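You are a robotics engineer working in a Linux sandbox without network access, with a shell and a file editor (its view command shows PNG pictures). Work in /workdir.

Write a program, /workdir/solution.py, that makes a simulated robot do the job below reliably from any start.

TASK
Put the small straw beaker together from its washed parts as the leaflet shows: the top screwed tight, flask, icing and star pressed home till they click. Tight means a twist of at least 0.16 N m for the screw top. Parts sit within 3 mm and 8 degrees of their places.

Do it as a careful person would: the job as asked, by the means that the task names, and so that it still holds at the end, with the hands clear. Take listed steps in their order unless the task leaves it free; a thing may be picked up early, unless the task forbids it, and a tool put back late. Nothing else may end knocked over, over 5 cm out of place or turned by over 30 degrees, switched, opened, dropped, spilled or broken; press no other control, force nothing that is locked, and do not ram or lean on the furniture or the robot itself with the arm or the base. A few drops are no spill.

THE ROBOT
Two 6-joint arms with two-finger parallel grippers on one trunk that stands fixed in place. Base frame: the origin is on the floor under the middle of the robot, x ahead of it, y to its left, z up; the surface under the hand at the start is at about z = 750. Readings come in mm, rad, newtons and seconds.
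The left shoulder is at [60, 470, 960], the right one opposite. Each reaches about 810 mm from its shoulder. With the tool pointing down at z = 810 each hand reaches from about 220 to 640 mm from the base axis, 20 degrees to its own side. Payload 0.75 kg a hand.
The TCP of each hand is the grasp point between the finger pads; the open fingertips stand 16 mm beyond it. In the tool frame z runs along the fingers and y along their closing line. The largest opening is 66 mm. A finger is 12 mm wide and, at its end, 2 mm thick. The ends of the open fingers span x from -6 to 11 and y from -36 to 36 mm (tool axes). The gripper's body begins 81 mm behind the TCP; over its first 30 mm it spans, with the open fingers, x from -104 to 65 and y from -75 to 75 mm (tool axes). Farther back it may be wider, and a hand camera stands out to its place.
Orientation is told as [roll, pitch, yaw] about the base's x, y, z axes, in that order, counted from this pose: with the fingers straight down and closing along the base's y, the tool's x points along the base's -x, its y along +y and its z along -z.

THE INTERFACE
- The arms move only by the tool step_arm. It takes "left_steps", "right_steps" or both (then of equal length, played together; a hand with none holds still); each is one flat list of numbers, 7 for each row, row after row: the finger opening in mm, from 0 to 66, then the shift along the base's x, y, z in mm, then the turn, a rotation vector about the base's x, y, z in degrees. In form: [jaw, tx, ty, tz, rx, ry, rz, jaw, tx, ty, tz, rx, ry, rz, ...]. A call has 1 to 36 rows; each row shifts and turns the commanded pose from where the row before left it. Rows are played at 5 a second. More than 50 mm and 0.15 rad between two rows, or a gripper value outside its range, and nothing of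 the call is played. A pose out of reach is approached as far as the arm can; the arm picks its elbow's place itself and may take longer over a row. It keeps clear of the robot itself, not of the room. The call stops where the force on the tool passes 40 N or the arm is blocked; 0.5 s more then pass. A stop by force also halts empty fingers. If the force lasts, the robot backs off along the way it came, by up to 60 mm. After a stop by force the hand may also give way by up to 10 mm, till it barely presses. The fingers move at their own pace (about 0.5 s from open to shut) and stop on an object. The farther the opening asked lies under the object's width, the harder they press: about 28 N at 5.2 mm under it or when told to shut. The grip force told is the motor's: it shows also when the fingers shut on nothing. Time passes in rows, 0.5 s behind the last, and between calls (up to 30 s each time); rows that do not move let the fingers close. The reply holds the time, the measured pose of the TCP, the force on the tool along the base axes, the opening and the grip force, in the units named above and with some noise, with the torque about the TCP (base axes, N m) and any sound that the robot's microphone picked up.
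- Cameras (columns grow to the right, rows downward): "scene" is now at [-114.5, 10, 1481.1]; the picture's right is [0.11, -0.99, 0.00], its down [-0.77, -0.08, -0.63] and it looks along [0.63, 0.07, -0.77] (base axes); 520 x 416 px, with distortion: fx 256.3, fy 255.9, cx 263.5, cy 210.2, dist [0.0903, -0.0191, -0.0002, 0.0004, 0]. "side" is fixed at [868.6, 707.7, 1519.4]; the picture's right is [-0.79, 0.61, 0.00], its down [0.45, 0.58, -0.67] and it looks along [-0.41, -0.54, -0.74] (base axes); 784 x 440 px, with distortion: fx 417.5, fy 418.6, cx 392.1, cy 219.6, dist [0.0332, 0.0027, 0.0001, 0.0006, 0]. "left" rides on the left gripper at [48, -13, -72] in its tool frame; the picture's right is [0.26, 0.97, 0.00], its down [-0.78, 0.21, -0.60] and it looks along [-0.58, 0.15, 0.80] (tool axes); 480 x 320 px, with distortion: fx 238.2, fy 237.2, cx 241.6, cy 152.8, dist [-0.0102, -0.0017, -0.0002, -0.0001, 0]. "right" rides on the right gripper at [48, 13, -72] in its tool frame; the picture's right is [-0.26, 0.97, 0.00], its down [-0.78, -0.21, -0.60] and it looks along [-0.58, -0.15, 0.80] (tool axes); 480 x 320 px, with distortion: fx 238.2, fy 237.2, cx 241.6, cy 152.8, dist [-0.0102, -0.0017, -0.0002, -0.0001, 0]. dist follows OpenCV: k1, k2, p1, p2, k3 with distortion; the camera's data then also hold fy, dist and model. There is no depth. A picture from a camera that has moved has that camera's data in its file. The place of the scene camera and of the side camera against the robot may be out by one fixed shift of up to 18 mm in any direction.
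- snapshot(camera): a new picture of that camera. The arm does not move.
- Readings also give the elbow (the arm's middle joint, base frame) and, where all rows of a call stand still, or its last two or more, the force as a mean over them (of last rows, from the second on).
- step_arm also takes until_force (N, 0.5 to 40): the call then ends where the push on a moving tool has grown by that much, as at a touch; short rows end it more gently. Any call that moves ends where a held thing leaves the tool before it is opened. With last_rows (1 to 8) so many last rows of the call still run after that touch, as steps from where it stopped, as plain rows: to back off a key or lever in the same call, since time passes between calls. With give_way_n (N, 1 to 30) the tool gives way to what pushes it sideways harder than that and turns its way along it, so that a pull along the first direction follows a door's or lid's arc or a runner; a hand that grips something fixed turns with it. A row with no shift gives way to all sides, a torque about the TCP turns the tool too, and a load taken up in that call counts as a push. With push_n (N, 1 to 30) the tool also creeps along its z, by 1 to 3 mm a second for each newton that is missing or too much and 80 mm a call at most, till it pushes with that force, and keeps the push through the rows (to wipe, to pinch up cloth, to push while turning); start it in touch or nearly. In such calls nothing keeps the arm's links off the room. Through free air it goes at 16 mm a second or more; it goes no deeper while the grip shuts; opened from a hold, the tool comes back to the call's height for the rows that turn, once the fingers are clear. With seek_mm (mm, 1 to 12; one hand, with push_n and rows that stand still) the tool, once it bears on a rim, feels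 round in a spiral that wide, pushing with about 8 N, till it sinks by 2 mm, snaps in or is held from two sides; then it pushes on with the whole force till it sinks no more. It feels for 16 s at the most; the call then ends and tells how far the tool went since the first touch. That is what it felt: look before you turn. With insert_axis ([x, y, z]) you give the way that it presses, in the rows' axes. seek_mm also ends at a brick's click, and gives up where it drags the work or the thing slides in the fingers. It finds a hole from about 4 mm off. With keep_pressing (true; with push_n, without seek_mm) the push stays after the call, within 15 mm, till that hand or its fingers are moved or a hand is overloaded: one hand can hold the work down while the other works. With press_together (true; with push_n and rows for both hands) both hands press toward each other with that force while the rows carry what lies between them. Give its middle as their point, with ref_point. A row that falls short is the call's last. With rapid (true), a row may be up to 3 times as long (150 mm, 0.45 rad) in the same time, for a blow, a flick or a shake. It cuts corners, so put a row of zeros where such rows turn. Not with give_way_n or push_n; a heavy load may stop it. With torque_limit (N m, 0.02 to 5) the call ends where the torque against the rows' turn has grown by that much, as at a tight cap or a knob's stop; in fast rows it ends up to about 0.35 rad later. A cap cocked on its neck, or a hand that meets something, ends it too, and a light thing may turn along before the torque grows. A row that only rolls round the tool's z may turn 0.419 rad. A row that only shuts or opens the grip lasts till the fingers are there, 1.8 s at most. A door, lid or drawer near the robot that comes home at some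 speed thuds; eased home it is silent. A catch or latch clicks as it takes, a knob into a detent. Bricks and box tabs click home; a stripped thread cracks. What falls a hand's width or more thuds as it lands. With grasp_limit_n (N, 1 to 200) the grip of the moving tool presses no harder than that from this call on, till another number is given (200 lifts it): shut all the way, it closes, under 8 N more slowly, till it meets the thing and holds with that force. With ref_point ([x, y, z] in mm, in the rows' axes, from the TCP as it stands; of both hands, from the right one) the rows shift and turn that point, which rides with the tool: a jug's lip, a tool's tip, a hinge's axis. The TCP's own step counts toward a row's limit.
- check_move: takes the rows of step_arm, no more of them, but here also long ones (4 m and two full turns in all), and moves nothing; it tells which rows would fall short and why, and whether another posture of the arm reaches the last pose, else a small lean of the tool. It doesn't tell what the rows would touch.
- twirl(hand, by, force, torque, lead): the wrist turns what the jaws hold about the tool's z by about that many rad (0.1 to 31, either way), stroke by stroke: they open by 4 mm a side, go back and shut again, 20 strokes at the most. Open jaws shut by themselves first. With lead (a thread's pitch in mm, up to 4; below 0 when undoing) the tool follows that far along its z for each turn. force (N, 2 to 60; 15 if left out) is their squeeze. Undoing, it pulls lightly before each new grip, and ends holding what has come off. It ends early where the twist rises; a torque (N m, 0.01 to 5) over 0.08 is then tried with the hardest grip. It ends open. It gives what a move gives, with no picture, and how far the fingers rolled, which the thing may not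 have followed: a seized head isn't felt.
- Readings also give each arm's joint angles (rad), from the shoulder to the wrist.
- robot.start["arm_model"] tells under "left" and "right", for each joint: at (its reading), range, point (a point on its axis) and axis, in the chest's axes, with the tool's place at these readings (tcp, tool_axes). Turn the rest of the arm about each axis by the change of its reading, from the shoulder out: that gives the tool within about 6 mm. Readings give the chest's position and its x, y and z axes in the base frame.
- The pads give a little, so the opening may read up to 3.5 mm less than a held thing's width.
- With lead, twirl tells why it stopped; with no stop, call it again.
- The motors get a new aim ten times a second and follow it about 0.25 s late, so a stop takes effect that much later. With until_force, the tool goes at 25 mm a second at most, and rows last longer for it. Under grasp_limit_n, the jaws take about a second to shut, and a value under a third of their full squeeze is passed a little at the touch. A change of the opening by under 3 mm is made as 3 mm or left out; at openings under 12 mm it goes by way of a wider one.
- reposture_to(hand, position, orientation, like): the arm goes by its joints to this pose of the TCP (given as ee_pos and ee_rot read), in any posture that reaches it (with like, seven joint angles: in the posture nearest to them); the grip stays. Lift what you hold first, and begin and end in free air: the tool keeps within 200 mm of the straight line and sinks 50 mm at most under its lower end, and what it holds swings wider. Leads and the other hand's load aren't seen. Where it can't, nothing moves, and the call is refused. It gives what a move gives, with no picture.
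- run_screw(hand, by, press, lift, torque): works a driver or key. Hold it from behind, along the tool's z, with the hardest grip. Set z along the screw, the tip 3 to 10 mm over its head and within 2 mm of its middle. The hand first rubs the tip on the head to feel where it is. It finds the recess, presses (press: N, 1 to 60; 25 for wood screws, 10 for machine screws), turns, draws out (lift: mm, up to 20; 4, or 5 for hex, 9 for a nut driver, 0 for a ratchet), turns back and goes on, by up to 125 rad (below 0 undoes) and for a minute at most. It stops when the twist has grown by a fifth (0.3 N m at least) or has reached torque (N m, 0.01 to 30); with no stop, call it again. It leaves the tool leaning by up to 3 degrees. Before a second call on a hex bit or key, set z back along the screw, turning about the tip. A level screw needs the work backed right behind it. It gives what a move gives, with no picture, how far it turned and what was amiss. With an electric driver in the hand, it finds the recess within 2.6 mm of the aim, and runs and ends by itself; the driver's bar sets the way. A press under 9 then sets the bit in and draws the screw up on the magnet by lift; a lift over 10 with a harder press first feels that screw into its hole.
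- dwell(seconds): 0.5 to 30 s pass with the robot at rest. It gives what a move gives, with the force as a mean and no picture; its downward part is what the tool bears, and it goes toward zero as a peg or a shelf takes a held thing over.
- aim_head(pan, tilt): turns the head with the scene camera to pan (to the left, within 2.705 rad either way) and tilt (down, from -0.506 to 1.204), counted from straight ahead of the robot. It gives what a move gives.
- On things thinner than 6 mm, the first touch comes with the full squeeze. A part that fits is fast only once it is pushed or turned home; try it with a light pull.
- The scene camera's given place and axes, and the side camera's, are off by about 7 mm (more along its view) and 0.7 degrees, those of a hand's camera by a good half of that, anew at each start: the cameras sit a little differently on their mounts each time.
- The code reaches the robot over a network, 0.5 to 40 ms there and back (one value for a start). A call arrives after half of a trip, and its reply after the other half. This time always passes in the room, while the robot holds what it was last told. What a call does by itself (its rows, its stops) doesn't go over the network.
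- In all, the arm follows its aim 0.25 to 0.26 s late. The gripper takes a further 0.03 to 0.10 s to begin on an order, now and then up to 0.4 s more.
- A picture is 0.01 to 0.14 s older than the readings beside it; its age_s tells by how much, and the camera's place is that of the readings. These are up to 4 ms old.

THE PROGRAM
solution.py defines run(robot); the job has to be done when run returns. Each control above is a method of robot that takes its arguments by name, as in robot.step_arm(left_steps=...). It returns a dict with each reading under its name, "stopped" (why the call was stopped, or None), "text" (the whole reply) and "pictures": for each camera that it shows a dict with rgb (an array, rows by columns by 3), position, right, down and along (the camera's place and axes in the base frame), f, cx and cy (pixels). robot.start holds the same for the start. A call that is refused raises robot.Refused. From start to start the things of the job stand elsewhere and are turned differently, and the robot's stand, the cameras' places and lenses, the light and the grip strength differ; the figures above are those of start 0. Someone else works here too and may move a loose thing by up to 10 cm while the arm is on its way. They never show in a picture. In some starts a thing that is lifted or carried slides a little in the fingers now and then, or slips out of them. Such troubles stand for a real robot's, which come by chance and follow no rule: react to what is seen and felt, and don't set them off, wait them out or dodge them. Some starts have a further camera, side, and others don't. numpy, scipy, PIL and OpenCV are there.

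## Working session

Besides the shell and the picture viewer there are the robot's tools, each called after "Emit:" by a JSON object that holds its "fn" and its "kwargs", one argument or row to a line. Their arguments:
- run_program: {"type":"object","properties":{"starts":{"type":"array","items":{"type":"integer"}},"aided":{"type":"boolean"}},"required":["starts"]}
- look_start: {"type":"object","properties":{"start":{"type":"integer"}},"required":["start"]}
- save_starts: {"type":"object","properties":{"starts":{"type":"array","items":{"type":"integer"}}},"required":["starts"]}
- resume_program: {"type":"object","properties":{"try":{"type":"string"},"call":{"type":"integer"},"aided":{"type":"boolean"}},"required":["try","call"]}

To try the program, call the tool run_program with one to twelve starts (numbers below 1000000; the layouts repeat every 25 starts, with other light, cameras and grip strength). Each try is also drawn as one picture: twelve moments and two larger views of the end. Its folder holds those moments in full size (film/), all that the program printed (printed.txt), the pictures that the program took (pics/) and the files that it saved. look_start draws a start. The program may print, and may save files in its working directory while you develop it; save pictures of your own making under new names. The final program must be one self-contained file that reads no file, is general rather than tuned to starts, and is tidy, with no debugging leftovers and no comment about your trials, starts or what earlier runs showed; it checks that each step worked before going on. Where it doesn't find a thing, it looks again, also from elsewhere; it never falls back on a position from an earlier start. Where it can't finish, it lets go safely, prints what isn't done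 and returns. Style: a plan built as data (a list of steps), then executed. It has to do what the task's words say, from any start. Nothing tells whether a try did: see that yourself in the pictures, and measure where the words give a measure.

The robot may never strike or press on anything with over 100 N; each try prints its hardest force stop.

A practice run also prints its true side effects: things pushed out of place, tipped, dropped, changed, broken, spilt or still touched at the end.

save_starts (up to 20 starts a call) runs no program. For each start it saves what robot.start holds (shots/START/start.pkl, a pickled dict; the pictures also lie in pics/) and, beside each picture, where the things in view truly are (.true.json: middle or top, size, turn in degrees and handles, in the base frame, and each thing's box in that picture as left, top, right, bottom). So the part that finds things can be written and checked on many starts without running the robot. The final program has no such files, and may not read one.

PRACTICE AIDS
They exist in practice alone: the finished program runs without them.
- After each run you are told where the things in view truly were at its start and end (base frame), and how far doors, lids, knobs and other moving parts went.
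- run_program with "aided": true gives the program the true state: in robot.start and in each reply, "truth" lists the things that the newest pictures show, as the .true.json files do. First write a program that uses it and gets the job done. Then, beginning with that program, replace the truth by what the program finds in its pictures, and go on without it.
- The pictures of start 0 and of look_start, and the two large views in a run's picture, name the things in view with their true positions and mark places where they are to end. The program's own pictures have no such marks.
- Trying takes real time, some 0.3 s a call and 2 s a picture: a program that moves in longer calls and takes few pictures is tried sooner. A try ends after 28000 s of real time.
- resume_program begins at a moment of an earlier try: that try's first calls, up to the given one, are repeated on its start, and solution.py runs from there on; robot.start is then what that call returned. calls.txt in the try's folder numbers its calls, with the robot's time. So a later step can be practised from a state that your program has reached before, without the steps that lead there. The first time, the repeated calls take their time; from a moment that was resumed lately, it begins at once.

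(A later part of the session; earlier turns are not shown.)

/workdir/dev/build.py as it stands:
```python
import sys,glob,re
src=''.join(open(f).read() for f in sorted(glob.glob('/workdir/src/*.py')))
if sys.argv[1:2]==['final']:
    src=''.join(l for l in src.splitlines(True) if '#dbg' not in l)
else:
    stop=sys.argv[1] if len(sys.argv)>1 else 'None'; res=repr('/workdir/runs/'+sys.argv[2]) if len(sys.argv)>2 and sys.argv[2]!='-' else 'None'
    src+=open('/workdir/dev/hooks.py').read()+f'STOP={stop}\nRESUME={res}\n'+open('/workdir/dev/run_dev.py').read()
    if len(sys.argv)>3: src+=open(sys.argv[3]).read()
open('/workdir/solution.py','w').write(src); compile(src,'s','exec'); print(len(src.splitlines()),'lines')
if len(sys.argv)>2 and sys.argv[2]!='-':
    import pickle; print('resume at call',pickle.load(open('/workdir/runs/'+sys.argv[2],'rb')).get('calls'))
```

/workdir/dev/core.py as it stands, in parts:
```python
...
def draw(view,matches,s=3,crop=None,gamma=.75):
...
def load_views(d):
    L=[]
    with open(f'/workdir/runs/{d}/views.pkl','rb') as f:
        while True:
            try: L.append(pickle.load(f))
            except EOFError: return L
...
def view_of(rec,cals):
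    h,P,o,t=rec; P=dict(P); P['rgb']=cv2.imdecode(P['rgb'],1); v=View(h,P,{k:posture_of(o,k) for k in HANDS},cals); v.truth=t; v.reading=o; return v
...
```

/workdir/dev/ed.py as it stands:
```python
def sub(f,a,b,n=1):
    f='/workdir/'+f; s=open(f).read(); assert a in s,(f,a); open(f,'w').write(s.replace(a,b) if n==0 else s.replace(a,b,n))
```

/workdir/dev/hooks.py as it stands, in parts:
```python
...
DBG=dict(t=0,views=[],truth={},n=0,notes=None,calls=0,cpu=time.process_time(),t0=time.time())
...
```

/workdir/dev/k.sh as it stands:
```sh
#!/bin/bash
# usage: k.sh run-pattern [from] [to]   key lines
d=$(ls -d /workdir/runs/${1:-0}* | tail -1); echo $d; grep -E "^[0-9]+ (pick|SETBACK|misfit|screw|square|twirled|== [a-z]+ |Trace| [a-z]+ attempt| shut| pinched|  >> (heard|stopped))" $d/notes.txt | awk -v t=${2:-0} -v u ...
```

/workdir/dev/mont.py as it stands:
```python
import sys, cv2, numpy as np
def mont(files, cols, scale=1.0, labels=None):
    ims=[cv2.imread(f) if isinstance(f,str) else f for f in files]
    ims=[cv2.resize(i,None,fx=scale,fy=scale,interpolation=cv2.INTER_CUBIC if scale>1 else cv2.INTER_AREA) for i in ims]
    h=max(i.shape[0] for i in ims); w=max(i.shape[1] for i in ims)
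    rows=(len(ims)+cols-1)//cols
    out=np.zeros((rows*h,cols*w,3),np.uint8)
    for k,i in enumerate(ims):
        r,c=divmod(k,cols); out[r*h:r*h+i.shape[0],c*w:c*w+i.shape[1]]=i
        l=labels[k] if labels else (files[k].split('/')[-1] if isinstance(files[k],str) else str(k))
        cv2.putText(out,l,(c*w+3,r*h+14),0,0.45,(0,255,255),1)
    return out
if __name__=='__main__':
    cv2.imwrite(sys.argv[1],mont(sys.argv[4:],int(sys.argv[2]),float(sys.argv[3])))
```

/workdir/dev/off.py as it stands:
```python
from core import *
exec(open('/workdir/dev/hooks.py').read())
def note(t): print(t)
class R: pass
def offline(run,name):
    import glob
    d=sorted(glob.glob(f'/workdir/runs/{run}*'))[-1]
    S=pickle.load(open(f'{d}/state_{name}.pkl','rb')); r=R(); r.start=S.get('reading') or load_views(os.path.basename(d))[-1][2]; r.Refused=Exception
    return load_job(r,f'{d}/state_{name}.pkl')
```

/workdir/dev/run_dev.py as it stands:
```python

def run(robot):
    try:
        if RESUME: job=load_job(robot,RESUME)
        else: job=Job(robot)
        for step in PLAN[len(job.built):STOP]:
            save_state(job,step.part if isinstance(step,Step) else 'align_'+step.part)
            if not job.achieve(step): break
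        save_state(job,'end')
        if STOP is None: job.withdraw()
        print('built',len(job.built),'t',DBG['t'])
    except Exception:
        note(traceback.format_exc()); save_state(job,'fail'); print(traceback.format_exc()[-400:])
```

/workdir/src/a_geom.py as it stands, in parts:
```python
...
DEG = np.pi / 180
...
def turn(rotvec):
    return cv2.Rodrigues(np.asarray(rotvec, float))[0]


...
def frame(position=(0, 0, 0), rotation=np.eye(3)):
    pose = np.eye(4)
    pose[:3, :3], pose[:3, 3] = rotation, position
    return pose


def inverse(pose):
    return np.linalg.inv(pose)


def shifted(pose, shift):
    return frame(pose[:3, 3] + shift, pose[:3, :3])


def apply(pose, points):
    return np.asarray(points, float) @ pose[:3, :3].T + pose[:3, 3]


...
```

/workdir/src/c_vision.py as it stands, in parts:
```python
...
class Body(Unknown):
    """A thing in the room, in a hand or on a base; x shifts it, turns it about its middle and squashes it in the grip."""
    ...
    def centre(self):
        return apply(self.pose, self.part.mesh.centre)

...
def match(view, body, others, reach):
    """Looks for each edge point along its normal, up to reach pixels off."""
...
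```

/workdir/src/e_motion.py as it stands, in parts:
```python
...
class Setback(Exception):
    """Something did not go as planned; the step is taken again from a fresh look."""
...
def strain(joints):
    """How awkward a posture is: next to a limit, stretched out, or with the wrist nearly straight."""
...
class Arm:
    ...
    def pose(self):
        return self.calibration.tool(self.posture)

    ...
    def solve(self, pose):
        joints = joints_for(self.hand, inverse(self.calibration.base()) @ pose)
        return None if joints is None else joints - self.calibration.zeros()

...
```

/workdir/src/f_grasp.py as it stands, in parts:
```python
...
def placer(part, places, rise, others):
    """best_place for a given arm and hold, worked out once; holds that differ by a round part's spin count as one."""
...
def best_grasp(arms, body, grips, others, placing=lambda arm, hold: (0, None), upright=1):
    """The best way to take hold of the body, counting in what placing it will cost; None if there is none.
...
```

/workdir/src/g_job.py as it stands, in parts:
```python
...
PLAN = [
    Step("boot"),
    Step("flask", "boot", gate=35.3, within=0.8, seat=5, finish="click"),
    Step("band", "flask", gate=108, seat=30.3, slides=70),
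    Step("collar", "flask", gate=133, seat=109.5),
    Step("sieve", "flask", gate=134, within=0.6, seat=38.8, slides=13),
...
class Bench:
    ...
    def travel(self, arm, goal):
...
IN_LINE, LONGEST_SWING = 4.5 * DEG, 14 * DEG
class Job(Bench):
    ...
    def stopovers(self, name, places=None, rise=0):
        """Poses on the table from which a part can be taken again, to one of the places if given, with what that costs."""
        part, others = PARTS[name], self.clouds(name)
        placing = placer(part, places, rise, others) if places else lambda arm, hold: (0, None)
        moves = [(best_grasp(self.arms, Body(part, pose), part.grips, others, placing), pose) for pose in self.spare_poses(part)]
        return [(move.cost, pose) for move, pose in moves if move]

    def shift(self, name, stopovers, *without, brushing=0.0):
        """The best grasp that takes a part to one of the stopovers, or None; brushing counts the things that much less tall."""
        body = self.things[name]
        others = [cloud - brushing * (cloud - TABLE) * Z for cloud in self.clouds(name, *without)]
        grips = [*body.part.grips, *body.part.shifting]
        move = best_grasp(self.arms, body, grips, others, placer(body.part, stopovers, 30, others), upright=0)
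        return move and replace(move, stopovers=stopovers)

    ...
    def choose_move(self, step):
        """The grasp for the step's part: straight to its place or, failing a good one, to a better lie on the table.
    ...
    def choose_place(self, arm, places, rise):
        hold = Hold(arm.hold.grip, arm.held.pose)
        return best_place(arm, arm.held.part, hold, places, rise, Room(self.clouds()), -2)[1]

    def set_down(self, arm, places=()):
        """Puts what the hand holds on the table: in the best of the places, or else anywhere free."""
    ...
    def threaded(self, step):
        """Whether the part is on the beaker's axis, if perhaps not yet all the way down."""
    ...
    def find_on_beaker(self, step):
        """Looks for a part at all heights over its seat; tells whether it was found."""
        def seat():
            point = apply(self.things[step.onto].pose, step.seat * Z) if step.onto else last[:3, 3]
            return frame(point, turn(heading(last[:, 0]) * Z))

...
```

```bash
cd /workdir; for r in runs/04[4-7]_*; do awk -v r=$r '/loop at/ {l=$0} /straw at/ {s=$0} /loop attempt/ {print r; print "   " l; print "   " s; print "   " $0} /misfit loop/ {print "   " $0}' $r/notes.txt | sed 's/ d \[.*true-est/ true-est/' | cut -c1-140 | head -6; done; python dev/mont.py view/a.png 2 0.9 runs/047_start210/m107_2_loop.jpg runs/047_start210/m113_0_loop.jpg
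```

```text
runs/046_start206
   988  loop attempt 0: 7.2 of 11.6 left; [-0.7  1.2  0. ]
   973   m096 0.94 straw at [296.9  -4.8 805. ] tilt 0.4 true-est [-8.6 -4.   1.5] tilt 0
   988  loop attempt 0: 7.2 of 11.6 left; [-0.7  1.2  0. ]
   996 misfit loop [0.4 0.8 0.4 0.2] support 0.94
runs/046_start209
   968  loop attempt 0: 6.9 of 11.6 left; [ 0.5 -0.1  0. ]
   957   m095 0.93 straw at [291.9 -19.8 804.7] tilt 0.4 true-est [-1.5  0.6  0.8] tilt 0
   968  loop attempt 0: 6.9 of 11.6 left; [ 0.5 -0.1  0. ]
   977 misfit loop [0.2 0.9 0.5 0.6] support 0.91
runs/046_start211
   802  loop attempt 0: 7.5 of 11.6 left; [-0.1 -0.3  0. ]
   787   m081 0.95 straw at [302.   74.7 807.9] tilt 0.5 true-est [ 2.5  0.5 -2.4] tilt 0
   802  loop attempt 0: 7.5 of 11.6 left; [-0.1 -0.3  0. ]
   811 misfit loop [0.4 0.7 0.1 2.2] support 0.91
runs/047_start210
   1124  loop attempt 0: 7.6 of 11.6 left; [ 0.3 -0.3  0. ]
   1112   m107 0.82 straw at [297.7  11.3 807.4] tilt 0.6 true-est [-1.1 -0.6 -0.9] tilt 0
   1124  loop attempt 0: 7.6 of 11.6 left; [ 0.3 -0.3  0. ]
   1134 misfit loop [2.6 1.4 7.  0.5] support 0.51
   1146 misfit loop [1.5 6.  4.7 6.8] closer look 0.36
runs/047_start212
   965  loop attempt 0: 8.0 of 11.6 left; [-0.1 -0.3  0. ]
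   952   m094 0.78 straw at [301.4 -60.8 808.3] tilt 0.4 true-est [-1.8  1.2 -1.8] tilt 0
   965  loop attempt 0: 8.0 of 11.6 left; [-0.1 -0.3  0. ]
   975 misfit loop [0.5 0.5 1.3 0.2] support 0.91
runs/047_start213
   1023  loop attempt 0: 7.5 of 11.6 left; [0.1 0.2 0. ]
   1011   m096 0.89 straw at [305.  -66.6 806.5] tilt 0.1 true-est [-0.9 -0.3  0. ] tilt 0
   1023  loop attempt 0: 7.5 of 11.6 left; [0.1 0.2 0. ]
   1033 misfit loop [0.2 1.  1.5 0.4] support 0.88
runs/047_start215
   952  loop attempt 0: 8.0 of 11.6 left; [-0.2  0.1  0. ]
   942   m090 0.80 straw at [305.6   4.7 806. ] tilt 0.5 true-est [ 1.5 -1.1  0.5] tilt 0
   952  loop attempt 0: 8.0 of 11.6 left; [-0.2  0.1  0. ]
   961 misfit loop [0.7 0.7 0.6 0.3] support 0.92
runs/047_start216
   995  loop attempt 0: 7.1 of 11.6 left; [-0.1 -0.   0. ]
   983   m094 0.80 straw at [300.9 -64.3 806.2] tilt 0.3 true-est [-4.8  0.6 -0.7] tilt 0
   995  loop attempt 0: 7.1 of 11.6 left; [-0.1 -0.   0. ]
   1006 misfit loop [0.4 0.8 1.3 0.3] support 0.86
runs/047_start217
   1132  loop attempt 0: 8.1 of 11.6 left; [-0.1  0.5  0. ]
   1123   m105 0.86 straw at [297.3  -9.  806.1] tilt 0.3 true-est [ 0.1  4.1 -0.6] tilt 0
   1132  loop attempt 0: 8.1 of 11.6 left; [-0.1  0.5  0. ]
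   1142 misfit loop [0.4 0.5 0.4 0.1] support 0.89
runs/047_start219
   927  loop attempt 0: 7.5 of 11.6 left; [ 0.2 -0.   0. ]
   918   m086 0.89 straw at [293.3 -10.2 805.9] tilt 0.2 true-est [-2.2  2.5  0.7] tilt 0
   927  loop attempt 0: 7.5 of 11.6 left; [ 0.2 -0.   0. ]
   937 misfit loop [0.4 0.1 0.4 0. ] support 0.91
```

View /workdir/view/a.png

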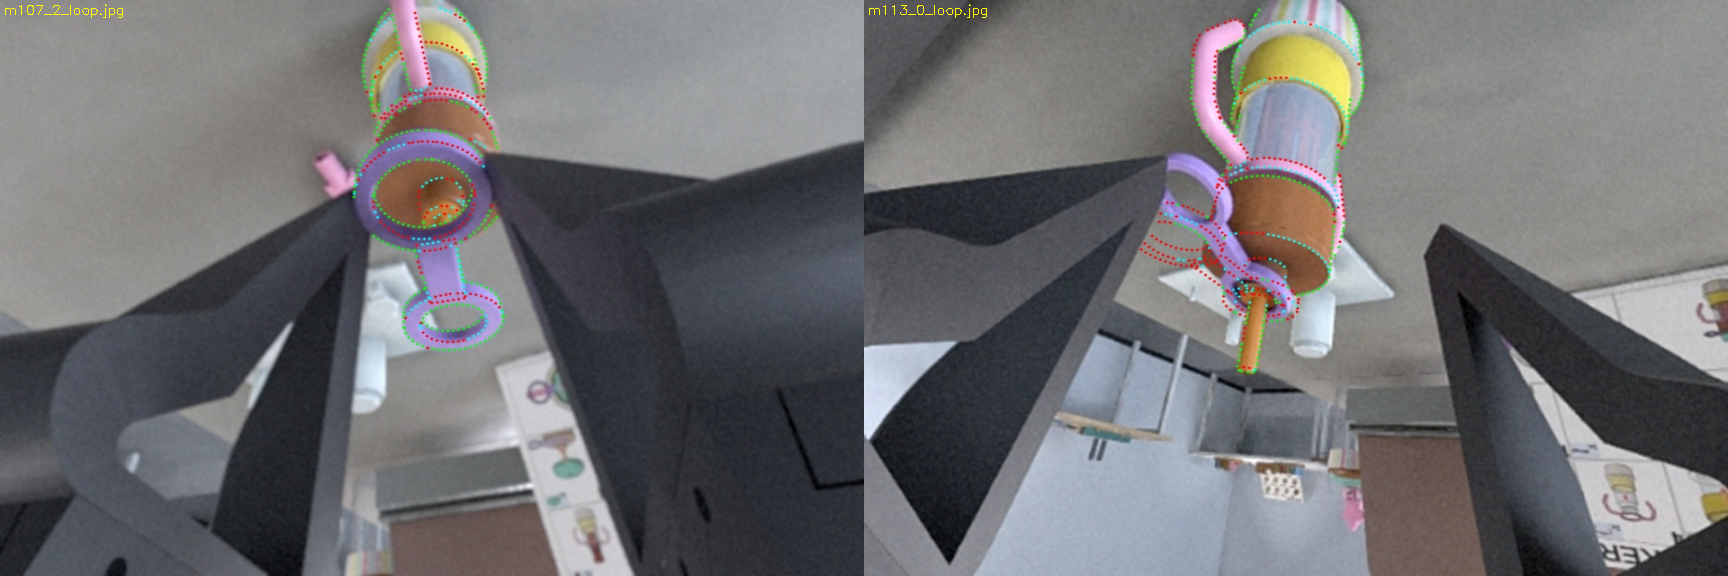

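```bash
cd /workdir/dev; cat > e1.py <<'EOF'
from ed import sub
sub('g_job', '''        """Looks for a part at all heights over its seat; tells whether it was found."""''',
 '''        """Looks for a part at all heights over its seat, and for a flat one also cocked; tells whether it was found."""''')
sub('g_job', '''        heights = np.arange(0, step.gate - step.seat + 6, 8)
        point, clouds = apply(seat(), part.mesh.vertices[:, 2].max() * Z), [apply(seat(), part.sparse + high * Z) for high in heights]
''', '''        heights, tall = np.arange(0, step.gate - step.seat + 6, 8), part.mesh.vertices[:, 2].max()
        leans = [0 * X, Y, -Y, X, -X] if tall < 6 else [0 * X]
        point, clouds = apply(seat(), tall * Z), [apply(seat(), part.sparse + high * Z) for high in heights]
''')
sub('g_job', '''        for high in heights:
            self.things = {**before, step.part: Body(part, shifted(lowest, high * Z))}
''', '''        for lean, high in itertools.product(leans, heights):
            self.things = {**before, step.part: Body(part, lowest @ frame(high * Z, turn(COCKED * lean)))}
''')
sub('g_job', '''IN_LINE, LONGEST_SWING''', '''COCKED = 17 * DEG
IN_LINE, LONGEST_SWING''')
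EOF
cat ed.py; python e1.py; cd ..; python dev/build.py None; ls runs/047_start210/*.pkl; cat dev/core.py | head -40
```

```text
def sub(f,a,b,n=1):
    f='/workdir/'+f; s=open(f).read(); assert a in s,(f,a); open(f,'w').write(s.replace(a,b) if n==0 else s.replace(a,b,n))
2450 lines
runs/047_start210/joints.pkl
runs/047_start210/state_band.pkl
runs/047_start210/state_boot.pkl
runs/047_start210/state_collar.pkl
runs/047_start210/state_end.pkl
runs/047_start210/state_flask.pkl
runs/047_start210/state_loop.pkl
runs/047_start210/state_seal.pkl
runs/047_start210/state_setback1049.pkl
runs/047_start210/state_setback1107.pkl
runs/047_start210/state_setback1165.pkl
runs/047_start210/state_setback1223.pkl
runs/047_start210/state_setback875.pkl
runs/047_start210/state_setback933.pkl
runs/047_start210/state_setback991.pkl
runs/047_start210/state_sieve.pkl
runs/047_start210/state_straw.pkl
runs/047_start210/state_surveyed.pkl
runs/047_start210/state_top.pkl
runs/047_start210/views.pkl
import os,glob
os.environ.setdefault('OMP_NUM_THREADS','1'); os.environ.setdefault('OPENBLAS_NUM_THREADS','1')
for _f in sorted(glob.glob('/workdir/src/*.py')): exec(compile(open(_f).read(),_f,'exec'))
import pickle
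np.set_printoptions(precision=2,suppress=True,linewidth=170)
def posture_of(o,h): return Posture(frame(o[h+'_ee_pos'],Rotation.from_euler('xyz',o[h+'_ee_rot']).as_matrix()@TOOL_DOWN),np.delete(o[h+'_joint angles'],2),o[h+'_width'])
def views_of(L,cals,first=None):
    V=[];prev=first
    for tag,o in L:
        if 'left_ee_pos' in o: prev=o
        for h,P in o['pictures'].items():
            if h in HANDS:
                v=View(h,P,{k:posture_of(prev,k) for k in HANDS},cals); v.tag=tag; v.raw=P['rgb']; v.truth=o.get('truth'); V.append(v)
    for h in HANDS:
        G=[inverse(v.postures[h].pose)@v.told for v in V if v.hand==h]
        if G: cals[h].told_mount=frame(np.mean(G,0)[:3,3],Rotation.from_matrix(np.mean(G,0)[:3,:3]).as_matrix())
    return V
def draw(view,matches,s=3,crop=None,gamma=.75):
    im=cv2.resize((255*np.clip(view.rgb/255,0,1)**gamma).astype(np.uint8)[:,:,::-1],None,fx=s,fy=s,interpolation=cv2.INTER_CUBIC)
    for m in matches:
        if m.view is not view or not len(m.points): continue
        px=view.project(apply(view.sees(m.body),m.points)); r=m.misses()
        for p,f,w,e,o in zip(px,m.found,m.weights,r,m.outer):
            c=((0,255,0) if o else (255,255,0)) if abs(e)<1 and w>.15 else (0,0,255)
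            cv2.circle(im,tuple(((p+.5)*s*8-4).astype(int)),8,c,-1,cv2.LINE_AA,3)
    if crop is not None:
        x,y,w,h=crop; x=int(np.clip(x-w/2,0,view.width-w)); y=int(np.clip(y-h/2,0,view.height-h)); im=im[y*s:(y+h)*s,x*s:(x+w)*s]
    return im
def load_views(d):
    L=[]
    with open(f'/workdir/runs/{d}/views.pkl','rb') as f:
        while True:
            try: L.append(pickle.load(f))
            except EOFError: return L
def load_state(d,name):
    S=pickle.load(open(f'/workdir/runs/{d}/state_{name}.pkl','rb')); cals={h:Calibration(h) for h in HANDS}
    for h,a in zip(HANDS,S['arms']): cals[h].x[:]=a[0]; cals[h].told_mount=a[1]
    return S,cals
def view_of(rec,cals):
    h,P,o,t=rec; P=dict(P); P['rgb']=cv2.imdecode(P['rgb'],1); v=View(h,P,{k:posture_of(o,k) for k in HANDS},cals); v.truth=t; v.reading=o; return vTraceback (most recent call last):
  File "/workdir/dev/e1.py", line 2, in <module>
    sub('g_job', '''        """Looks for a part at all heights over its seat; tells whether it was found."""''',
    ~~~^^^^^^^^^^^^^^^^^^^^^^^^^^^^^^^^^^^^^^^^^^^^^^^^^^^^^^^^^^^^^^^^^^^^^^^^^^^^^^^^^^^^^^^^^^^^^^^^^^^^^^^^^
     '''        """Looks for a part at all heights over its seat, and for a flat one also cocked; tells whether it was found."""''')
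     ^^^^^^^^^^^^^^^^^^^^^^^^^^^^^^^^^^^^^^^^^^^^^^^^^^^^^^^^^^^^^^^^^^^^^^^^^^^^^^^^^^^^^^^^^^^^^^^^^^^^^^^^^^^^^^^^^^^^^^^^^^^^^^^
  File "/workdir/dev/ed.py", line 2, in sub
    f='/workdir/'+f; s=open(f).read(); assert a in s,(f,a); open(f,'w').write(s.replace(a,b) if n==0 else s.replace(a,b,n))
                       ~~~~^^^
FileNotFoundError: [Errno 2] No such file or directory: '/workdir/g_job'
```

```bash
cd /workdir/dev; cat > ed.py <<'EOF'
import os
def sub(f,a,b,n=1):
    f='/workdir/'+f if '.' in f else '/workdir/src/'+f+'.py'; s=open(f).read(); assert a in s,(f,a); open(f,'w').write(s.replace(a,b) if n==0 else s.replace(a,b,n))
EOF
python e1.py; cat > t7.py <<'EOF'
from off import *
import core,time
core.note=lambda t:print(t) if 'misfit' in t else None; core.DBG=DBG; core.sketch=lambda *a:None; core.dbg_yaw=lambda s:0
job=offline('047_start210','setback875'); cals={a.hand:a.calibration for a in job.arms}; L=load_views('047_start210')
base=dict(job.things)
for idx in ((109,110),(111,112),(139,140)):
    V=[view_of(L[i],cals) for i in idx]
    job.things=dict(base); job.look_at=lambda *a,**k:V
    t=time.time(); print(job.find_on_beaker(PLAN[8]), time.time()-t, job.things['loop'].centre.round(1), V[0].truth['loop']['centre'], job.threaded(PLAN[8]))
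    cv2.imwrite(f'/workdir/view/b{idx[0]}.png',np.hstack([draw(v,[match(v,job.things['loop'],job.things.values(),2)],2) for v in V]))
EOF
python t7.py; cd ..; python dev/mont.py view/a.png 1 0.7 view/b109.png view/b111.png
```

```text
misfit loop [10.2  1.2 20.9  1.2] closer look 0.92
True 7.644327163696289 [271.9  13.  906.6] [272.0, 11.0, 905.0] False
misfit loop [10.3  1.2 20.8  1.3] closer look 0.97
True 7.246462821960449 [271.8  13.  906.7] [272.0, 11.0, 905.0] False
misfit loop [10.2  1.1 20.9  1.4] closer look 0.92
True 7.565281629562378 [272.   13.1 906.5] [272.0, 11.0, 905.0] False
```

View /workdir/view/a.png

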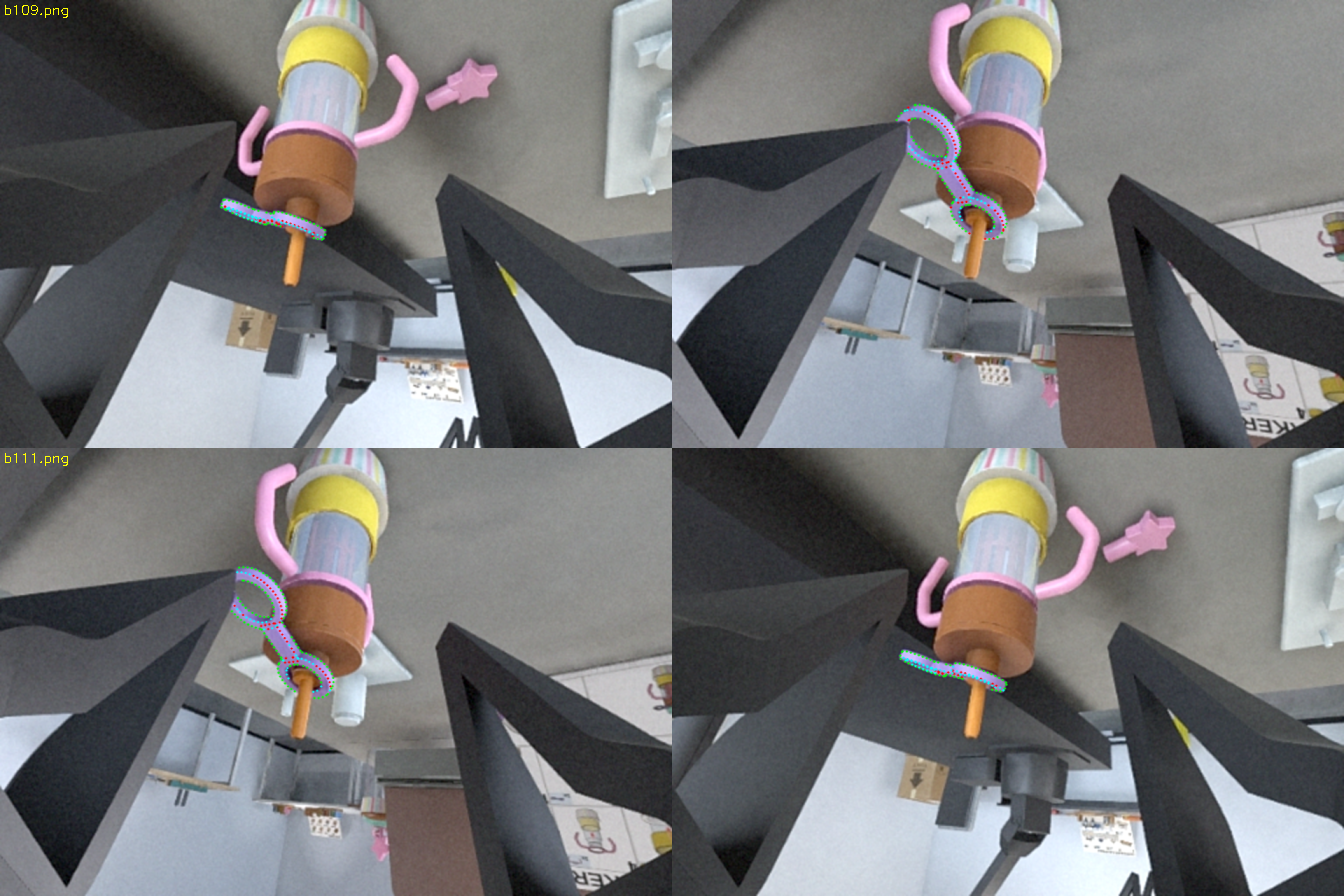

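```bash
cd /workdir; cat src/f_grasp.py; cat dev/build.py dev/run_dev.py; cd dev; cat >> t7.py <<'EOF'
m=job.choose_move(PLAN[8]); print(m.arm.hand,m.cost,m.hold.lean,bool(m.stopovers),m.opening,(job.things['loop'].pose@inverse(m.hold.pose)).round(2))
EOF
sed -i 's/for idx in ((109,110),(111,112),(139,140))/for idx in ((109,110),)/' t7.py; python t7.py
```

```text
# ---------------------------------------------------------------- choosing grasps and viewpoints


@dataclass
class Hold:
    """A way to hold a part: its pose in the tool's frame."""
    grip: Grip
    pose: np.ndarray
    lean: float = 0.0
    spin: float = 0.0


@dataclass
class Move:
    """A grasp, and the pose that the part is to be set down in; stopovers are given if that is not yet its place."""
    cost: float
    part: Part
    arm: Arm
    hold: Hold
    opening: float
    place: np.ndarray
    stopovers: list = None


def holds_of(grips):
    for grip in grips:
        for lean, spin in itertools.product(grip.leans, grip.spins):
            rotation = turn(grip.cant * DEG * Y) @ tool_rotation(spin * DEG, lean * DEG)
            contact = [grip.aside, grip.across, grip.height] + grip.closing * rotation[:, 1]
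            tool = frame(contact - rotation @ grip.pad, rotation)
            yield Hold(grip, inverse(tool), lean, spin)


def best_opening(arm, joints, width, room, extras=(8, 14, 24)):
    """The opening round a part of that width that leaves the most room, and that room."""
    openings = sorted({min(OPEN, width + extra) for extra in extras}, reverse=True)
    gaps = [room.gap(arm, joints, opening) for opening in openings]
    best = int(np.argmax(np.round(gaps)))
    return openings[best], gaps[best]


def best_place(arm, part, hold, places, rise, room, margin=0.8):
    """The cost and the pose of the place that suits the hold best, coming down from rise above it."""
    options, across = [], heading(hold.pose[1, :2])
    for cost, place in places:
        lying = not part.symmetry and abs(place[2, 2]) < 0.99
        for spin in (-across, np.pi - across) if lying else (0,):
            tool = place @ frame(rotation=turn(spin * Z)) @ inverse(hold.pose)
            low, high = arm.solve(tool), arm.solve(shifted(tool, (rise + 15) * Z))
            if max(strain(low), strain(high)) < np.inf and np.abs(high - low).max() < 1.0:
                options.append((cost + max(strain(low), strain(high)), tool @ hold.pose, low, high))
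    load = apply(hold.pose, part.sparse)
    for cost, place, low, high in sorted(options, key=lambda option: option[0]):
        opening = hold.grip.width + (0 if hold.grip.closing else 4)
        if (min(room.gap(arm, joints, opening) for joints in (low, (low + high) / 2)) > margin
                and room.gap(arm, high, opening, load) > 6):
            return cost, place
    return np.inf, None


def placer(part, places, rise, others):
    """best_place for a given arm and hold, worked out once; holds that differ by a round part's spin count as one."""
    room, known = Room(others), {}

    def placing(arm, hold):
        key = (arm.hand, id(hold.grip), hold.lean, hold.spin * bool(part.symmetry))
        if key not in known:
            known[key] = best_place(arm, part, hold, places, rise, room)
        return known[key]

    return placing


def best_grasp(arms, body, grips, others, placing=lambda arm, hold: (0, None), upright=1):
    """The best way to take hold of the body, counting in what placing it will cost; None if there is none.

    upright is how much it matters that the fingers lie along the part's axis.
    """
    options = []
    for hold in holds_of(grips):
        tool = body.pose @ inverse(hold.pose)
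        if tool[2, 2] < 0.05 and abs(tool[2, 1]) < 0.55:
            for arm in arms:
                joints = arm.solve(tool)
                leaning = upright * ((hold.lean / 40) ** 2 + (hold.lean < 0) * 0.5) + (1 - upright) * 3 * (1 + tool[2, 2])
                options.append((hold.grip.cost + leaning + strain(joints) + 12 * tool[2, 1] ** 2, arm, hold, tool, joints))
    own = apply(body.pose, body.part.cloud)
    room, whole = Room(others), Room([*others, own])
    best = Move(np.inf, body.part, None, None, 0, None)
    for cost, arm, hold, tool, joints in sorted(options, key=lambda option: option[0]):
        if cost >= best.cost:
            break
        if strain(arm.solve(backed_off(tool, 60))) == np.inf or whole.gap(arm, joints, hold.grip.width + 6) < 0.3:
            continue
        further, place = placing(arm, hold)
        if cost + further >= best.cost:
            continue
        opening, gap = best_opening(arm, joints, hold.grip.width, whole)
        above = [arm.solve(backed_off(tool, distance)) for distance in (12, 30, 60)]
        gap = min(gap, room.gap(arm, joints, hold.grip.width) + 1, *(whole.gap(arm, each, opening) for each in above))
        if gap >= 0.5 and cost + further + 4 / gap < best.cost:
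            best = Move(cost + further + 4 / gap, body.part, arm, hold, opening, place)
    return best if best.arm else None


def vantages(arm, point, room, elevation, distances):
    """For each heading the best posture from which the arm's camera sees the point: (cost, heading, joints)."""
    camera, found = arm.calibration.mount()[:3, 3], []
    for yaw in np.arange(-180, 180, 15) * DEG:
        options = []
        for ray, slope, distance in itertools.product((18, 28, 38), (-8, 0, 10, 20), distances):
            rotation = tool_rotation(yaw, (90 - elevation - slope - ray) * DEG)
            eye = point - distance * rotation @ [-np.sin(ray * DEG), 0, np.cos(ray * DEG)]
            joints = arm.solve(frame(eye - rotation @ (camera * [1, 0, 1]), rotation))
            options.append((strain(joints) + distance / 50 + (slope / 14) ** 2 + (ray == 18), joints, eye))
        for cost, joints, eye in sorted(options, key=lambda option: option[0]):
            if cost < np.inf and room.gap(arm, joints, OPEN) > 24 and not room.hides(eye, point, 48):
                found.append((cost, yaw, joints))
                break
    return found


def two_vantages(arm, point, room, elevation, distances):
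    """Two postures that see the point from different sides, the nearer one first; none if it is hidden."""
    pairs = [(a[0] + b[0] + 3 / (np.sin(a[1] - b[1]) ** 2 + 0.01), a[2], b[2])
             for a, b in itertools.combinations_with_replacement(vantages(arm, point, room, elevation, distances), 2)]
    return sorted(min(pairs, key=lambda pair: pair[0], default=[])[1:], key=lambda joints: np.abs(joints - arm.joints).sum())
import sys,glob,re
src=''.join(open(f).read() for f in sorted(glob.glob('/workdir/src/*.py')))
if sys.argv[1:2]==['final']:
    src=''.join(l for l in src.splitlines(True) if '#dbg' not in l)
else:
    stop=sys.argv[1] if len(sys.argv)>1 else 'None'; res=repr('/workdir/runs/'+sys.argv[2]) if len(sys.argv)>2 and sys.argv[2]!='-' else 'None'
    src+=open('/workdir/dev/hooks.py').read()+f'STOP={stop}\nRESUME={res}\n'+open('/workdir/dev/run_dev.py').read()
    if len(sys.argv)>3: src+=open(sys.argv[3]).read()
open('/workdir/solution.py','w').write(src); compile(src,'s','exec'); print(len(src.splitlines()),'lines')
if len(sys.argv)>2 and sys.argv[2]!='-':
    import pickle; print('resume at call',pickle.load(open('/workdir/runs/'+sys.argv[2],'rb')).get('calls'))

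def run(robot):
    try:
        if RESUME: job=load_job(robot,RESUME)
        else: job=Job(robot)
        for step in PLAN[len(job.built):STOP]:
            save_state(job,step.part if isinstance(step,Step) else 'align_'+step.part)
            if not job.achieve(step): break
        save_state(job,'end')
        if STOP is None: job.withdraw()
        print('built',len(job.built),'t',DBG['t'])
    except Exception:
        note(traceback.format_exc()); save_state(job,'fail'); print(traceback.format_exc()[-400:])
misfit loop [10.2  1.2 20.9  1.2] closer look 0.92
True 7.66620945930481 [271.9  13.  906.6] [272.0, 11.0, 905.0] False
left 0.8850554800756703 0 False 54 [[ -0.94  -0.     0.35 247.73]
 [  0.03   1.     0.08  12.43]
 [ -0.35   0.09  -0.93 912.3 ]
 [  0.     0.     0.     1.  ]]
```

```bash
cd /workdir; dev/k.sh 047_start216 | grep -E "boot|icing|SETBACK" | cut -c1-700; dev/k.sh 047_start219 | grep -E "star|SETBACK" | cut -c1-700;  dev/k.sh 047_start214 | grep -E "flask" | cut -c1-700
```

```text
0 == boot call 0 real 2
41 == surveyed call 26 real 156 | 41 pick boot left cost 6.9 lean 20 open 32 | shut 6.2 | misfit boot [0.6 0. 0.4 0. ] support 0.37 | misfit boot [0.1 0. 0.3 0. ] closer look 0.19
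135 SETBACK boot: the boot is not seen on the beaker | 143 pick boot right cost 6.0 lean 0 open 32 | shut 6.2 | misfit boot [0.8 0. 0.3 0. ] support 0.68
1006 == icing call 782 real 1824 | 1006 pick icing left cost 10.7 lean -10 open 66.0 | shut 50.6
1081 SETBACK icing: the icing sat too badly in the fingers | 1082 pick icing left cost 12.8 lean -10 open 66.0 | shut 50.6
1146 SETBACK icing: the icing sat too badly in the fingers | 1148 pick icing left cost 11.4 lean -10 open 66.0 | shut 50.6
1219 SETBACK icing: the icing sat too badly in the fingers | 1220 pick icing left cost 11.8 lean -10 open 66.0 | shut 50.6 | icing attempt 0: 21.5 of 25.0 left; [-0. -1.3 0. ] | hop attempt 0: 2.5 | >> heard: snap | misfit icing [-0.1 0.4 0.9 0. ] support 0.91
/workdir/runs/047_start219
1020 == star call 794 real 1896 | 1020 pick star right cost 12.0 lean -80 open 64 | shut 38.6
1080 SETBACK star: the star sat too badly in the fingers | 1082 pick star right cost 6.5 lean 50 open 64 | shut 38.6 | star attempt 0: 15.7 of 20.0 left; [0.1 0.8 0. ] | hop attempt 0: 1.3 | >> heard: snap | misfit star [-1.1 0.4 0.4 1.8] support 0.82 | misfit line loop [1.1] collar -32.9/147.0 loop 150.6/151.0 star 149.5/150.0 | misfit line collar [-3.5 -2.5] collar 147.1/147.0 loop 150.6/151.0 star 149.5/150.0
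110 == flask call 62 real 235 | 110 pick flask left cost 3.0 lean -30 open 66.0 | shut 50.8 | flask attempt 0: 31.4 of 30.3 left; [-0.9 0.1 0. ] | flask attempt 1: 31.0 of 30.3 left; [ 1.1 -1.1 0. ]
226 SETBACK flask: the flask could not be made out in the fingers | 234 pick flask left cost 0.9 lean 0 open 66.0 | 247 pick flask left cost 0.9 lean 0 open 66.0 | shut 50.8 | flask attempt 0: 25.4 of 30.3 left; [ 0.1 -0.4 0. ] | hop attempt 0: 4.2 | >> heard: snap | misfit flask [-0.3 0.5 1.5 0. ] support 0.65
```

```bash
cd /workdir; grep -E "icing at|SETBACK|pick icing| shut" runs/047_start216/notes.txt | awk '$1>1000' | cut -c1-200 | head -40; grep -E "boot at|SETBACK|misfit boot" runs/047_start216/notes.txt | head -12 | cut -c1-200
```

```text
1006 pick icing left cost 10.7 direct True lean -10 open 66.0 tool z [-0.17 -0.03 -0.98] q [ 15.  25. 119.   2.  45.  18.]
1020   m097 0.91 icing at [367.4 386.1 749.6] tilt 0.4 d [-0.7  0.1 -0. ] [ 0.3 -0.1  0.1] sq -0.00 true-est [-3.4 -4.1  0.6] tilt 0
1030  shut 50.6 force 33.3 at (np.float64(-0.27711894601078113), array([ 1.3254064 ,  0.65894693, -0.15125552]))
1034   m098 0.83 icing at [366.4 385.  792.1] tilt 0.5 d [-0.  0.  0.] [-0. -0. -0.] sq -0.00 true-est [-3.4 -4.   1.1] tilt 0
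1066   m099 0.84 icing at [400.7 282.3 795.6] tilt 0.4 d [ 0. -0. -0.] [0. 0. 0.] sq -0.00 true-est [-3.7 -4.3  0.6] tilt 1
1081 SETBACK icing: the icing sat too badly in the fingers
1082 pick icing left cost 12.8 direct True lean -10 open 66.0 tool z [-0.13  0.11 -0.99] q [ 32.  34. 101.  -5.  55.  -9.]
1087   m100 0.92 icing at [399.2 280.9 749.5] tilt 0.6 d [-0.4  0.4  0.1] [-0.1 -0.4  0.3] sq 0.00 true-est [-3.1 -3.9  0.7] tilt 0
1096  shut 50.6 force 32.7 at (np.float64(0.569618498610291), array([-0.40890835, -0.48947406, -0.00059656]))
1101   m101 0.92 icing at [398.2 282.4 793.1] tilt 1.0 d [-0. -0. -0.] [-0.  0. -0.] sq -0.00 true-est [-4.2 -4.2  1.2] tilt 1
1132   m102 0.86 icing at [401.8 277.8 796.3] tilt 0.6 d [-0.  0.  0.] [ 0. -0. -0.] sq -0.00 true-est [-3.7 -3.9  1. ] tilt 1
1146 SETBACK icing: the icing sat too badly in the fingers
1148 pick icing left cost 11.4 direct True lean -10 open 66.0 tool z [ 0.06  0.16 -0.99] q [ 37.  30. 109. -17.  45. -66.]
1155   m103 0.91 icing at [399.8 280.3 749.7] tilt 1.0 d [0.5 0.6 0.1] [-0.6 -0.4 -0.7] sq 0.00 true-est [-3.7 -4.4  0.5] tilt 0
1168  shut 50.6 force 33.1 at (np.float64(-0.12758441864756517), array([0.22376585, 0.02055945, 0.0114984 ]))
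1172   m104 0.92 icing at [398.4 281.4 791.1] tilt 0.6 d [-0. -0. -0.] [-0.  0.  0.] sq -0.00 true-est [-3.5 -4.4  0.1] tilt 1
1205   m105 0.82 icing at [398.9 278.8 796.8] tilt 1.2 d [ 0. -0. -0.] [-0.1  0.  -0. ] sq -0.00 true-est [-3.9 -4.7  0.4] tilt 1
1219 SETBACK icing: the icing sat too badly in the fingers
1220 pick icing left cost 11.8 direct True lean -10 open 66.0 tool z [-0.16 -0.06 -0.99] q [ 27.  33. 104.   6.  51.  39.]
1226   m106 0.92 icing at [400.6 278.9 749.7] tilt 0.6 d [ 0.3 -0.9  0.1] [ 0.3 -0.3 -0.2] sq -0.00 true-est [-3.6 -3.9  0.5] tilt 0
1235  shut 50.6 force 32.4 at (np.float64(0.34673254513446866), array([ 1.26944373, -0.34958811, -0.11387217]))
1240   m107 0.84 icing at [399.  278.9 792.8] tilt 2.5 d [ 0. -0.  0.] [-0.1 -0.   0.1] sq -0.00 true-est [-3.1 -4.5  0.5] tilt 1
1257   m110 0.79 icing at [299.6 -64.  957.1] tilt 1.7 d [ 0.3 -0.2 -0.8] [1.7 0.1 0.5] sq -0.00 true-est [-3.3 -3.9  0.2] tilt 2
1257   m110 0.79 icing at [299.6 -64.  957.1] tilt 1.8 d [ 0.3 -0.2 -0.8] [1.7 0.  0.5] sq -0.00 true-est [-3.3 -3.9  0.2] tilt 2
1276  icing attempt 0: 21.5 of 25.0 left; [-0.  -1.3  0. ]
1300   m112 0.91 icing at [301.3 -60.1 905.3] tilt 0.7 d [ 0.6 -1.1  1. ] [-0.  -0.3 -0.4] sq -0.00 true-est [-4.3 -3.8 -0.1] tilt 0
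1320  shut 38.4 force 32.6 at (np.float64(-0.5683047175825342), array([ 0.49589709, -0.20639437, -0.20075048]))
1342   m117 0.86 icing at [301.9 -64.2 905.6] tilt 0.4 d [-0.   0.1 -0.1] [-0.  -0.  -0.5] sq 0.00 true-est [-4.8  0.2 -0.3] tilt 0
1342   m117 0.85 icing at [301.9 -64.2 905.6] tilt 0.4 d [-0.   0.1 -0.1] [-0.  -0.  -0.5] sq 0.00 true-est [-4.8  0.2 -0.3] tilt 0
1374   m119 0.70 icing at [302.3 -57.8 905.6] tilt 0.3 d [ 0.1  0.2 -0.1] [ 0.  -0.  -0.1] sq -0.00 true-est [-5.3 -3.2 -0.3] tilt 0
1374   m119 0.72 icing at [302.2 -57.4 905.6] tilt 0.3 d [ 0.1  0.3 -0.1] [ 0.  -0.  -0.1] sq -0.00 true-est [-5.2 -3.6 -0.3] tilt 0
76   m015 0.73 boot at [576.  102.5 751.5] tilt 0.4 d [-1.3  0.3  1.4] [0.3 0.2 0.2] sq 0.00 true-est [-5.  -4.4 -2.1] tilt 0
94   m016 0.64 boot at [560.2 107.2 792.5] tilt 28.1 d [-0.   0.1  0.1] [-0.   1.4 -0.4] sq 0.01 true-est [ 6.  -2.3 -7.1] tilt 4
104   m017 0.55 boot at [301.2 -61.9 798.5] tilt 11.8 d [-0. -0. -0.] [-0.4  0.1 -0.4] sq 0.16 true-est [ 6.9 -5.   0.3] tilt 27
120   m018 0.37 boot at [306.6 -62.3 750.6] tilt 0.4 d [ 1.5 -2.2  0.6] [-0.1 -0.3  0. ] sq 0.00 true-est [17.5 -3.7 -1.3] tilt 0
120 misfit boot [0.6 0.  0.4 0. ] support 0.37
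135   m020 0.19 boot at [305.6 -62.6 750.1] tilt 0.3 d [ 0.6 -2.5  0.1] [0.2 0.3 0. ] sq 0.00 true-est [18.3 -3.4 -0.7] tilt 0
135 misfit boot [0.1 0.  0.3 0. ] closer look 0.19
135 SETBACK boot: the boot is not seen on the beaker
151   m023 0.69 boot at [328.6 -66.4 751.1] tilt 1.9 d [-0.2  0.1  0.4] [-1.   1.6  2. ] sq 0.00 true-est [-5.1  0.  -1.7] tilt 0
169   m024 0.70 boot at [324.6 -64.9 790.9] tilt 5.4 d [-0.2  0.3  0.5] [-0.6  0.   0.2] sq 0.19 true-est [-6.2  2.3  1.6] tilt 5
176   m025 0.69 boot at [299.9 -60.4 787.9] tilt 1.3 d [ 0.3  0.5 -1.3] [-0.1 -0.1  0.2] sq 0.19 true-est [-5.3  2.1  1.5] tilt 0
197   m026 0.68 boot at [299.3 -57.6 750.8] tilt 0.3 d [-0.5  1.6  0.8] [0.1 0.3 0. ] sq 0.00 true-est [-4.4  0.6 -1.5] tilt 0
```

```bash
cd /workdir/dev; cat > t8.py <<'EOF'
from off import *
import core,time
core.note=lambda t:None; core.DBG=DBG; core.sketch=lambda *a:None; core.dbg_yaw=lambda s:0
job=offline('047_start216','icing'); step=PLAN[9]
print({n:b.centre.round() for n,b in job.things.items()})
body, others = job.things[step.part], job.clouds(step.part)
places, rise = job.places(step)
m = best_grasp(job.arms, body, body.part.grips, others, placer(body.part, places, rise, others))
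tool=m.place@inverse(m.hold.pose); q=m.arm.solve(shifted(tool,(rise+15)*Z)); print(m.arm.hand,m.cost,m.hold.lean,rise,q,strain(q), strain(m.arm.solve(body.pose@inverse(m.hold.pose))))
st=job.stopovers(step.part,places,rise); print([(round(c,1),p[:3,3].round()) for c,p in st][::6])
d=job.shift(step.part,st); print(d.cost,d.place[:3,3],d.arm.hand,d.hold.lean)
EOF
python t8.py; cat pt.sh; grep -h "pick icing" ../runs/04[4-7]*/notes.txt | cut -c1-70
```

```text
{'board': array([ 477., -128.,  791.]), 'leaflet': array([723., 160., 883.]), 'icing': array([368., 386., 758.]), 'star': array([ 516., -330.,  757.]), 'boot': array([301., -64., 768.]), 'flask': array([300., -65., 822.]), 'band': array([301., -65., 802.]), 'collar': array([301., -65., 839.]), 'sieve': array([300., -65., 845.]), 'seal': array([300., -65., 895.]), 'top': array([300., -65., 893.]), 'straw': array([300., -65., 876.]), 'loop': array([277., -67., 903.])}
left 10.735734240883492 -10 55.024616594248414 [ 1.16  0.83  0.5  -0.01  1.64  2.88] 4.3469563670472375 0.15514795004045465
[(np.float64(8.9), array([400., 280., 750.])), (np.float64(8.9), array([400., 280., 750.])), (np.float64(9.1), array([360.,  90., 750.])), (np.float64(9.1), array([360.,  90., 750.])), (np.float64(2.4), array([ 320., -300.,  750.])), (np.float64(2.4), array([ 320., -300.,  750.]))]
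11.747912143643415 [399.73 280.17 750.  ] left 0
#!/bin/bash
cd /workdir; a=(); b=(); i=0; for s in "$@"; do if ((i%2)); then b+=($s); else a+=($s); fi; i=$((i+1)); done
python dev/plantest.py ${a[@]} > /tmp/a.txt 2>&1 & python dev/plantest.py ${b[@]} > /tmp/b.txt 2>&1; wait; cat /tmp/a.txt /tmp/b.txt | sort -s -n -k1,1
996 pick icing left cost 2.9 direct True lean 0 open 66.0 tool z [ 0. 
977 pick icing left cost 3.2 direct True lean 0 open 66.0 tool z [ 0. 
811 pick icing left cost 2.5 direct True lean 0 open 66.0 tool z [ 0. 
975 pick icing left cost 7.7 direct True lean -10 open 66.0 tool z [ 0
1033 pick icing left cost 9.6 direct True lean -10 open 66.0 tool z [ 
961 pick icing left cost 3.1 direct True lean 0 open 66.0 tool z [ 0. 
1006 pick icing left cost 10.7 direct True lean -10 open 66.0 tool z [
1082 pick icing left cost 12.8 direct True lean -10 open 66.0 tool z [
1148 pick icing left cost 11.4 direct True lean -10 open 66.0 tool z [
1220 pick icing left cost 11.8 direct True lean -10 open 66.0 tool z [
1142 pick icing left cost 3.1 direct True lean 0 open 66.0 tool z [ 0.
937 pick icing left cost 2.9 direct True lean 0 open 66.0 tool z [-0. 
```

```bash
cd /workdir/dev; cat > e1.py <<'EOF'
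from ed import sub
sub('g_job', '''        place = self.choose_place(arm, places, rise)
        if place is None:
            self.set_down(arm, self.stopovers(step.part, places, rise))
            raise Setback(f"the {step.part} sat too badly in the fingers")
        self.travel(arm, arm.solve(shifted(place, (rise + 14) * Z) @ inverse(arm.held.pose)))
''', '''        for over in (14, 0):
            place = self.choose_place(arm, places, rise + over - 14)
            if place is not None:
                break
        else:
            self.set_down(arm, self.stopovers(step.part, places, rise))
            raise Setback(f"the {step.part} sat too badly in the fingers")
        self.travel(arm, arm.solve(shifted(place, (rise + over + 1) * Z) @ inverse(arm.held.pose)))
''')
EOF
python e1.py; cd ..; awk '$1>=110 && $1<=226' runs/047_start214/notes.txt | grep -E "flask at|boot at|attempt|met|truth" | cut -c1-190
```

```text
110   m018 0.80 boot at [298.6  28.5 751.8] tilt 0.3 d [-0.9 -0.2  1.8] [ 0.1  0.3 -0. ] sq -0.00 true-est [-2.7 -2.4 -2.5] tilt 0
119   m019 0.68 flask at [612.3 198.  778.3] tilt 91.2 d [ 1.3 -3.4  1. ] [-1.2  0.1 -0.1] sq -0.00 true-est [-4.4  0.1 -1. ] tilt 90
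134   m020 0.50 flask at [604.  201.6 830.1] tilt 94.8 d [-0.4 -0.5 -0.3] [ 0.4 -0.6  0.3] sq 0.00 true-est [ 1.8 -3.7 -6.5] tilt 90
157   m023 0.41 flask at [301.3  27.8 803.4] tilt 0.9 d [0.8 0.2 0.5] [-0.6  0.9  0.5] sq 0.00 true-est [-0.2 -7.  -2.9] tilt 7
157   m023 0.75 boot at [298.7  30.7 751. ] tilt 0.1 d [0.  2.3 1. ] [ 0.  -0.1 -0. ] sq -0.00 true-est [-2.6 -4.7 -1.7] tilt 0
157   m024 0.46 flask at [297.4  28.3 803.5] tilt 0.9 d [-0.2 -0.3 -0.2] [ 0.4 -0.2 -0.2] sq -0.00 true-est [ 1.5 -7.2 -3. ] tilt 7
157   m024 0.42 flask at [299.3  27.6 803.4] tilt 0.2 d [0.4 0.6 0.5] [-0.8  0.7  0.2] sq -0.00 true-est [ 0.7 -6.9 -2.9] tilt 7
157   m024 0.72 boot at [298.3  30.  751.2] tilt 0.1 d [-0.4 -0.8  1.2] [ 0.  -0.1 -0. ] sq -0.00 true-est [-2.3 -4.  -1.8] tilt 0
167    met at 5.2 push 6.0 free 0.3
167  flask attempt 0: 31.4 of 30.3 left; [-0.9  0.1  0. ]
167   truth boot [296.0, 25.0, 768.0] 0° [750.0, 785.0]; flask [300.0, 24.0, 851.0] 7° [780.0, 922.0]
182   m028 0.45 flask at [300.3  29.4 800.5] tilt 1.2 d [0.3 0.9 0.5] [-0.5  0.7 -0.8] sq 0.00 true-est [-0.1 -6.2 -2.9] tilt 7
182   m028 0.68 boot at [298.1  29.7 750.9] tilt 0.1 d [-0.3 -0.2  0.9] [ 0.  -0.1 -0. ] sq 0.00 true-est [-2.1 -4.7 -1.6] tilt 0
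182   m029 0.50 flask at [299.7  31.2 800.7] tilt 0.7 d [ 0.3 -0.1  0.1] [0.2 0.3 0.1] sq 0.00 true-est [ 0.1 -7.  -3.2] tilt 7
182   m029 0.46 flask at [301.   30.8 800.6] tilt 1.4 d [0.4 0.4 0.3] [-0.3  0.6 -0.2] sq 0.00 true-est [-0.5 -6.8 -3.1] tilt 7
182   m029 0.70 boot at [298.6  30.9 751.1] tilt 0.0 d [0.5 1.1 1.1] [ 0. -0. -0.] sq 0.00 true-est [-2.6 -5.9 -1.8] tilt 0
191    met at 5.1 push 4.8 free -0.3
191  flask attempt 1: 31.0 of 30.3 left; [ 1.1 -1.1  0. ]
191   truth boot [296.0, 25.0, 767.0] 0° [750.0, 785.0]; flask [297.0, 25.0, 850.0] 5° [780.0, 921.0]
206   m033 0.48 flask at [298.8  32.9 800.6] tilt 0.5 d [ 0.  -0.2 -0.1] [-0.2 -0.1  0.7] sq 0.00 true-est [-0.  -6.4 -3.1] tilt 5
206   m033 0.72 boot at [298.9  31.3 751.2] tilt 0.1 d [0.3 0.4 1.2] [ 0.1 -0.   0. ] sq 0.00 true-est [-2.9 -6.2 -1.9] tilt 0
206   m034 0.42 flask at [294.1  33.  800.8] tilt 2.4 d [-0.5  0.1 -0.3] [ 0.3 -0.5 -0.6] sq -0.00 true-est [ 2.1 -6.5 -4.2] tilt 5
206   m034 0.39 flask at [294.5  32.1 800.7] tilt 2.2 d [-0.   0.4  0.1] [-0.3  0.  -0.3] sq 0.00 true-est [ 1.9 -6.1 -4.1] tilt 5
206   m034 0.71 boot at [298.5  29.4 751.1] tilt 0.1 d [-0.4 -1.9  1.1] [ 0.1 -0.  -0. ] sq 0.00 true-est [-2.5 -4.3 -1.7] tilt 0
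213   m035 0.42 flask at [311.  201.  800.8] tilt 2.8 d [-0.6 -0.5 -0.5] [ 0.3 -0.8  0.3] sq -0.00 true-est [ 2.8  1.7 -2.2] tilt 7
219    met at 7.3 push 16.2 free 1.3
```

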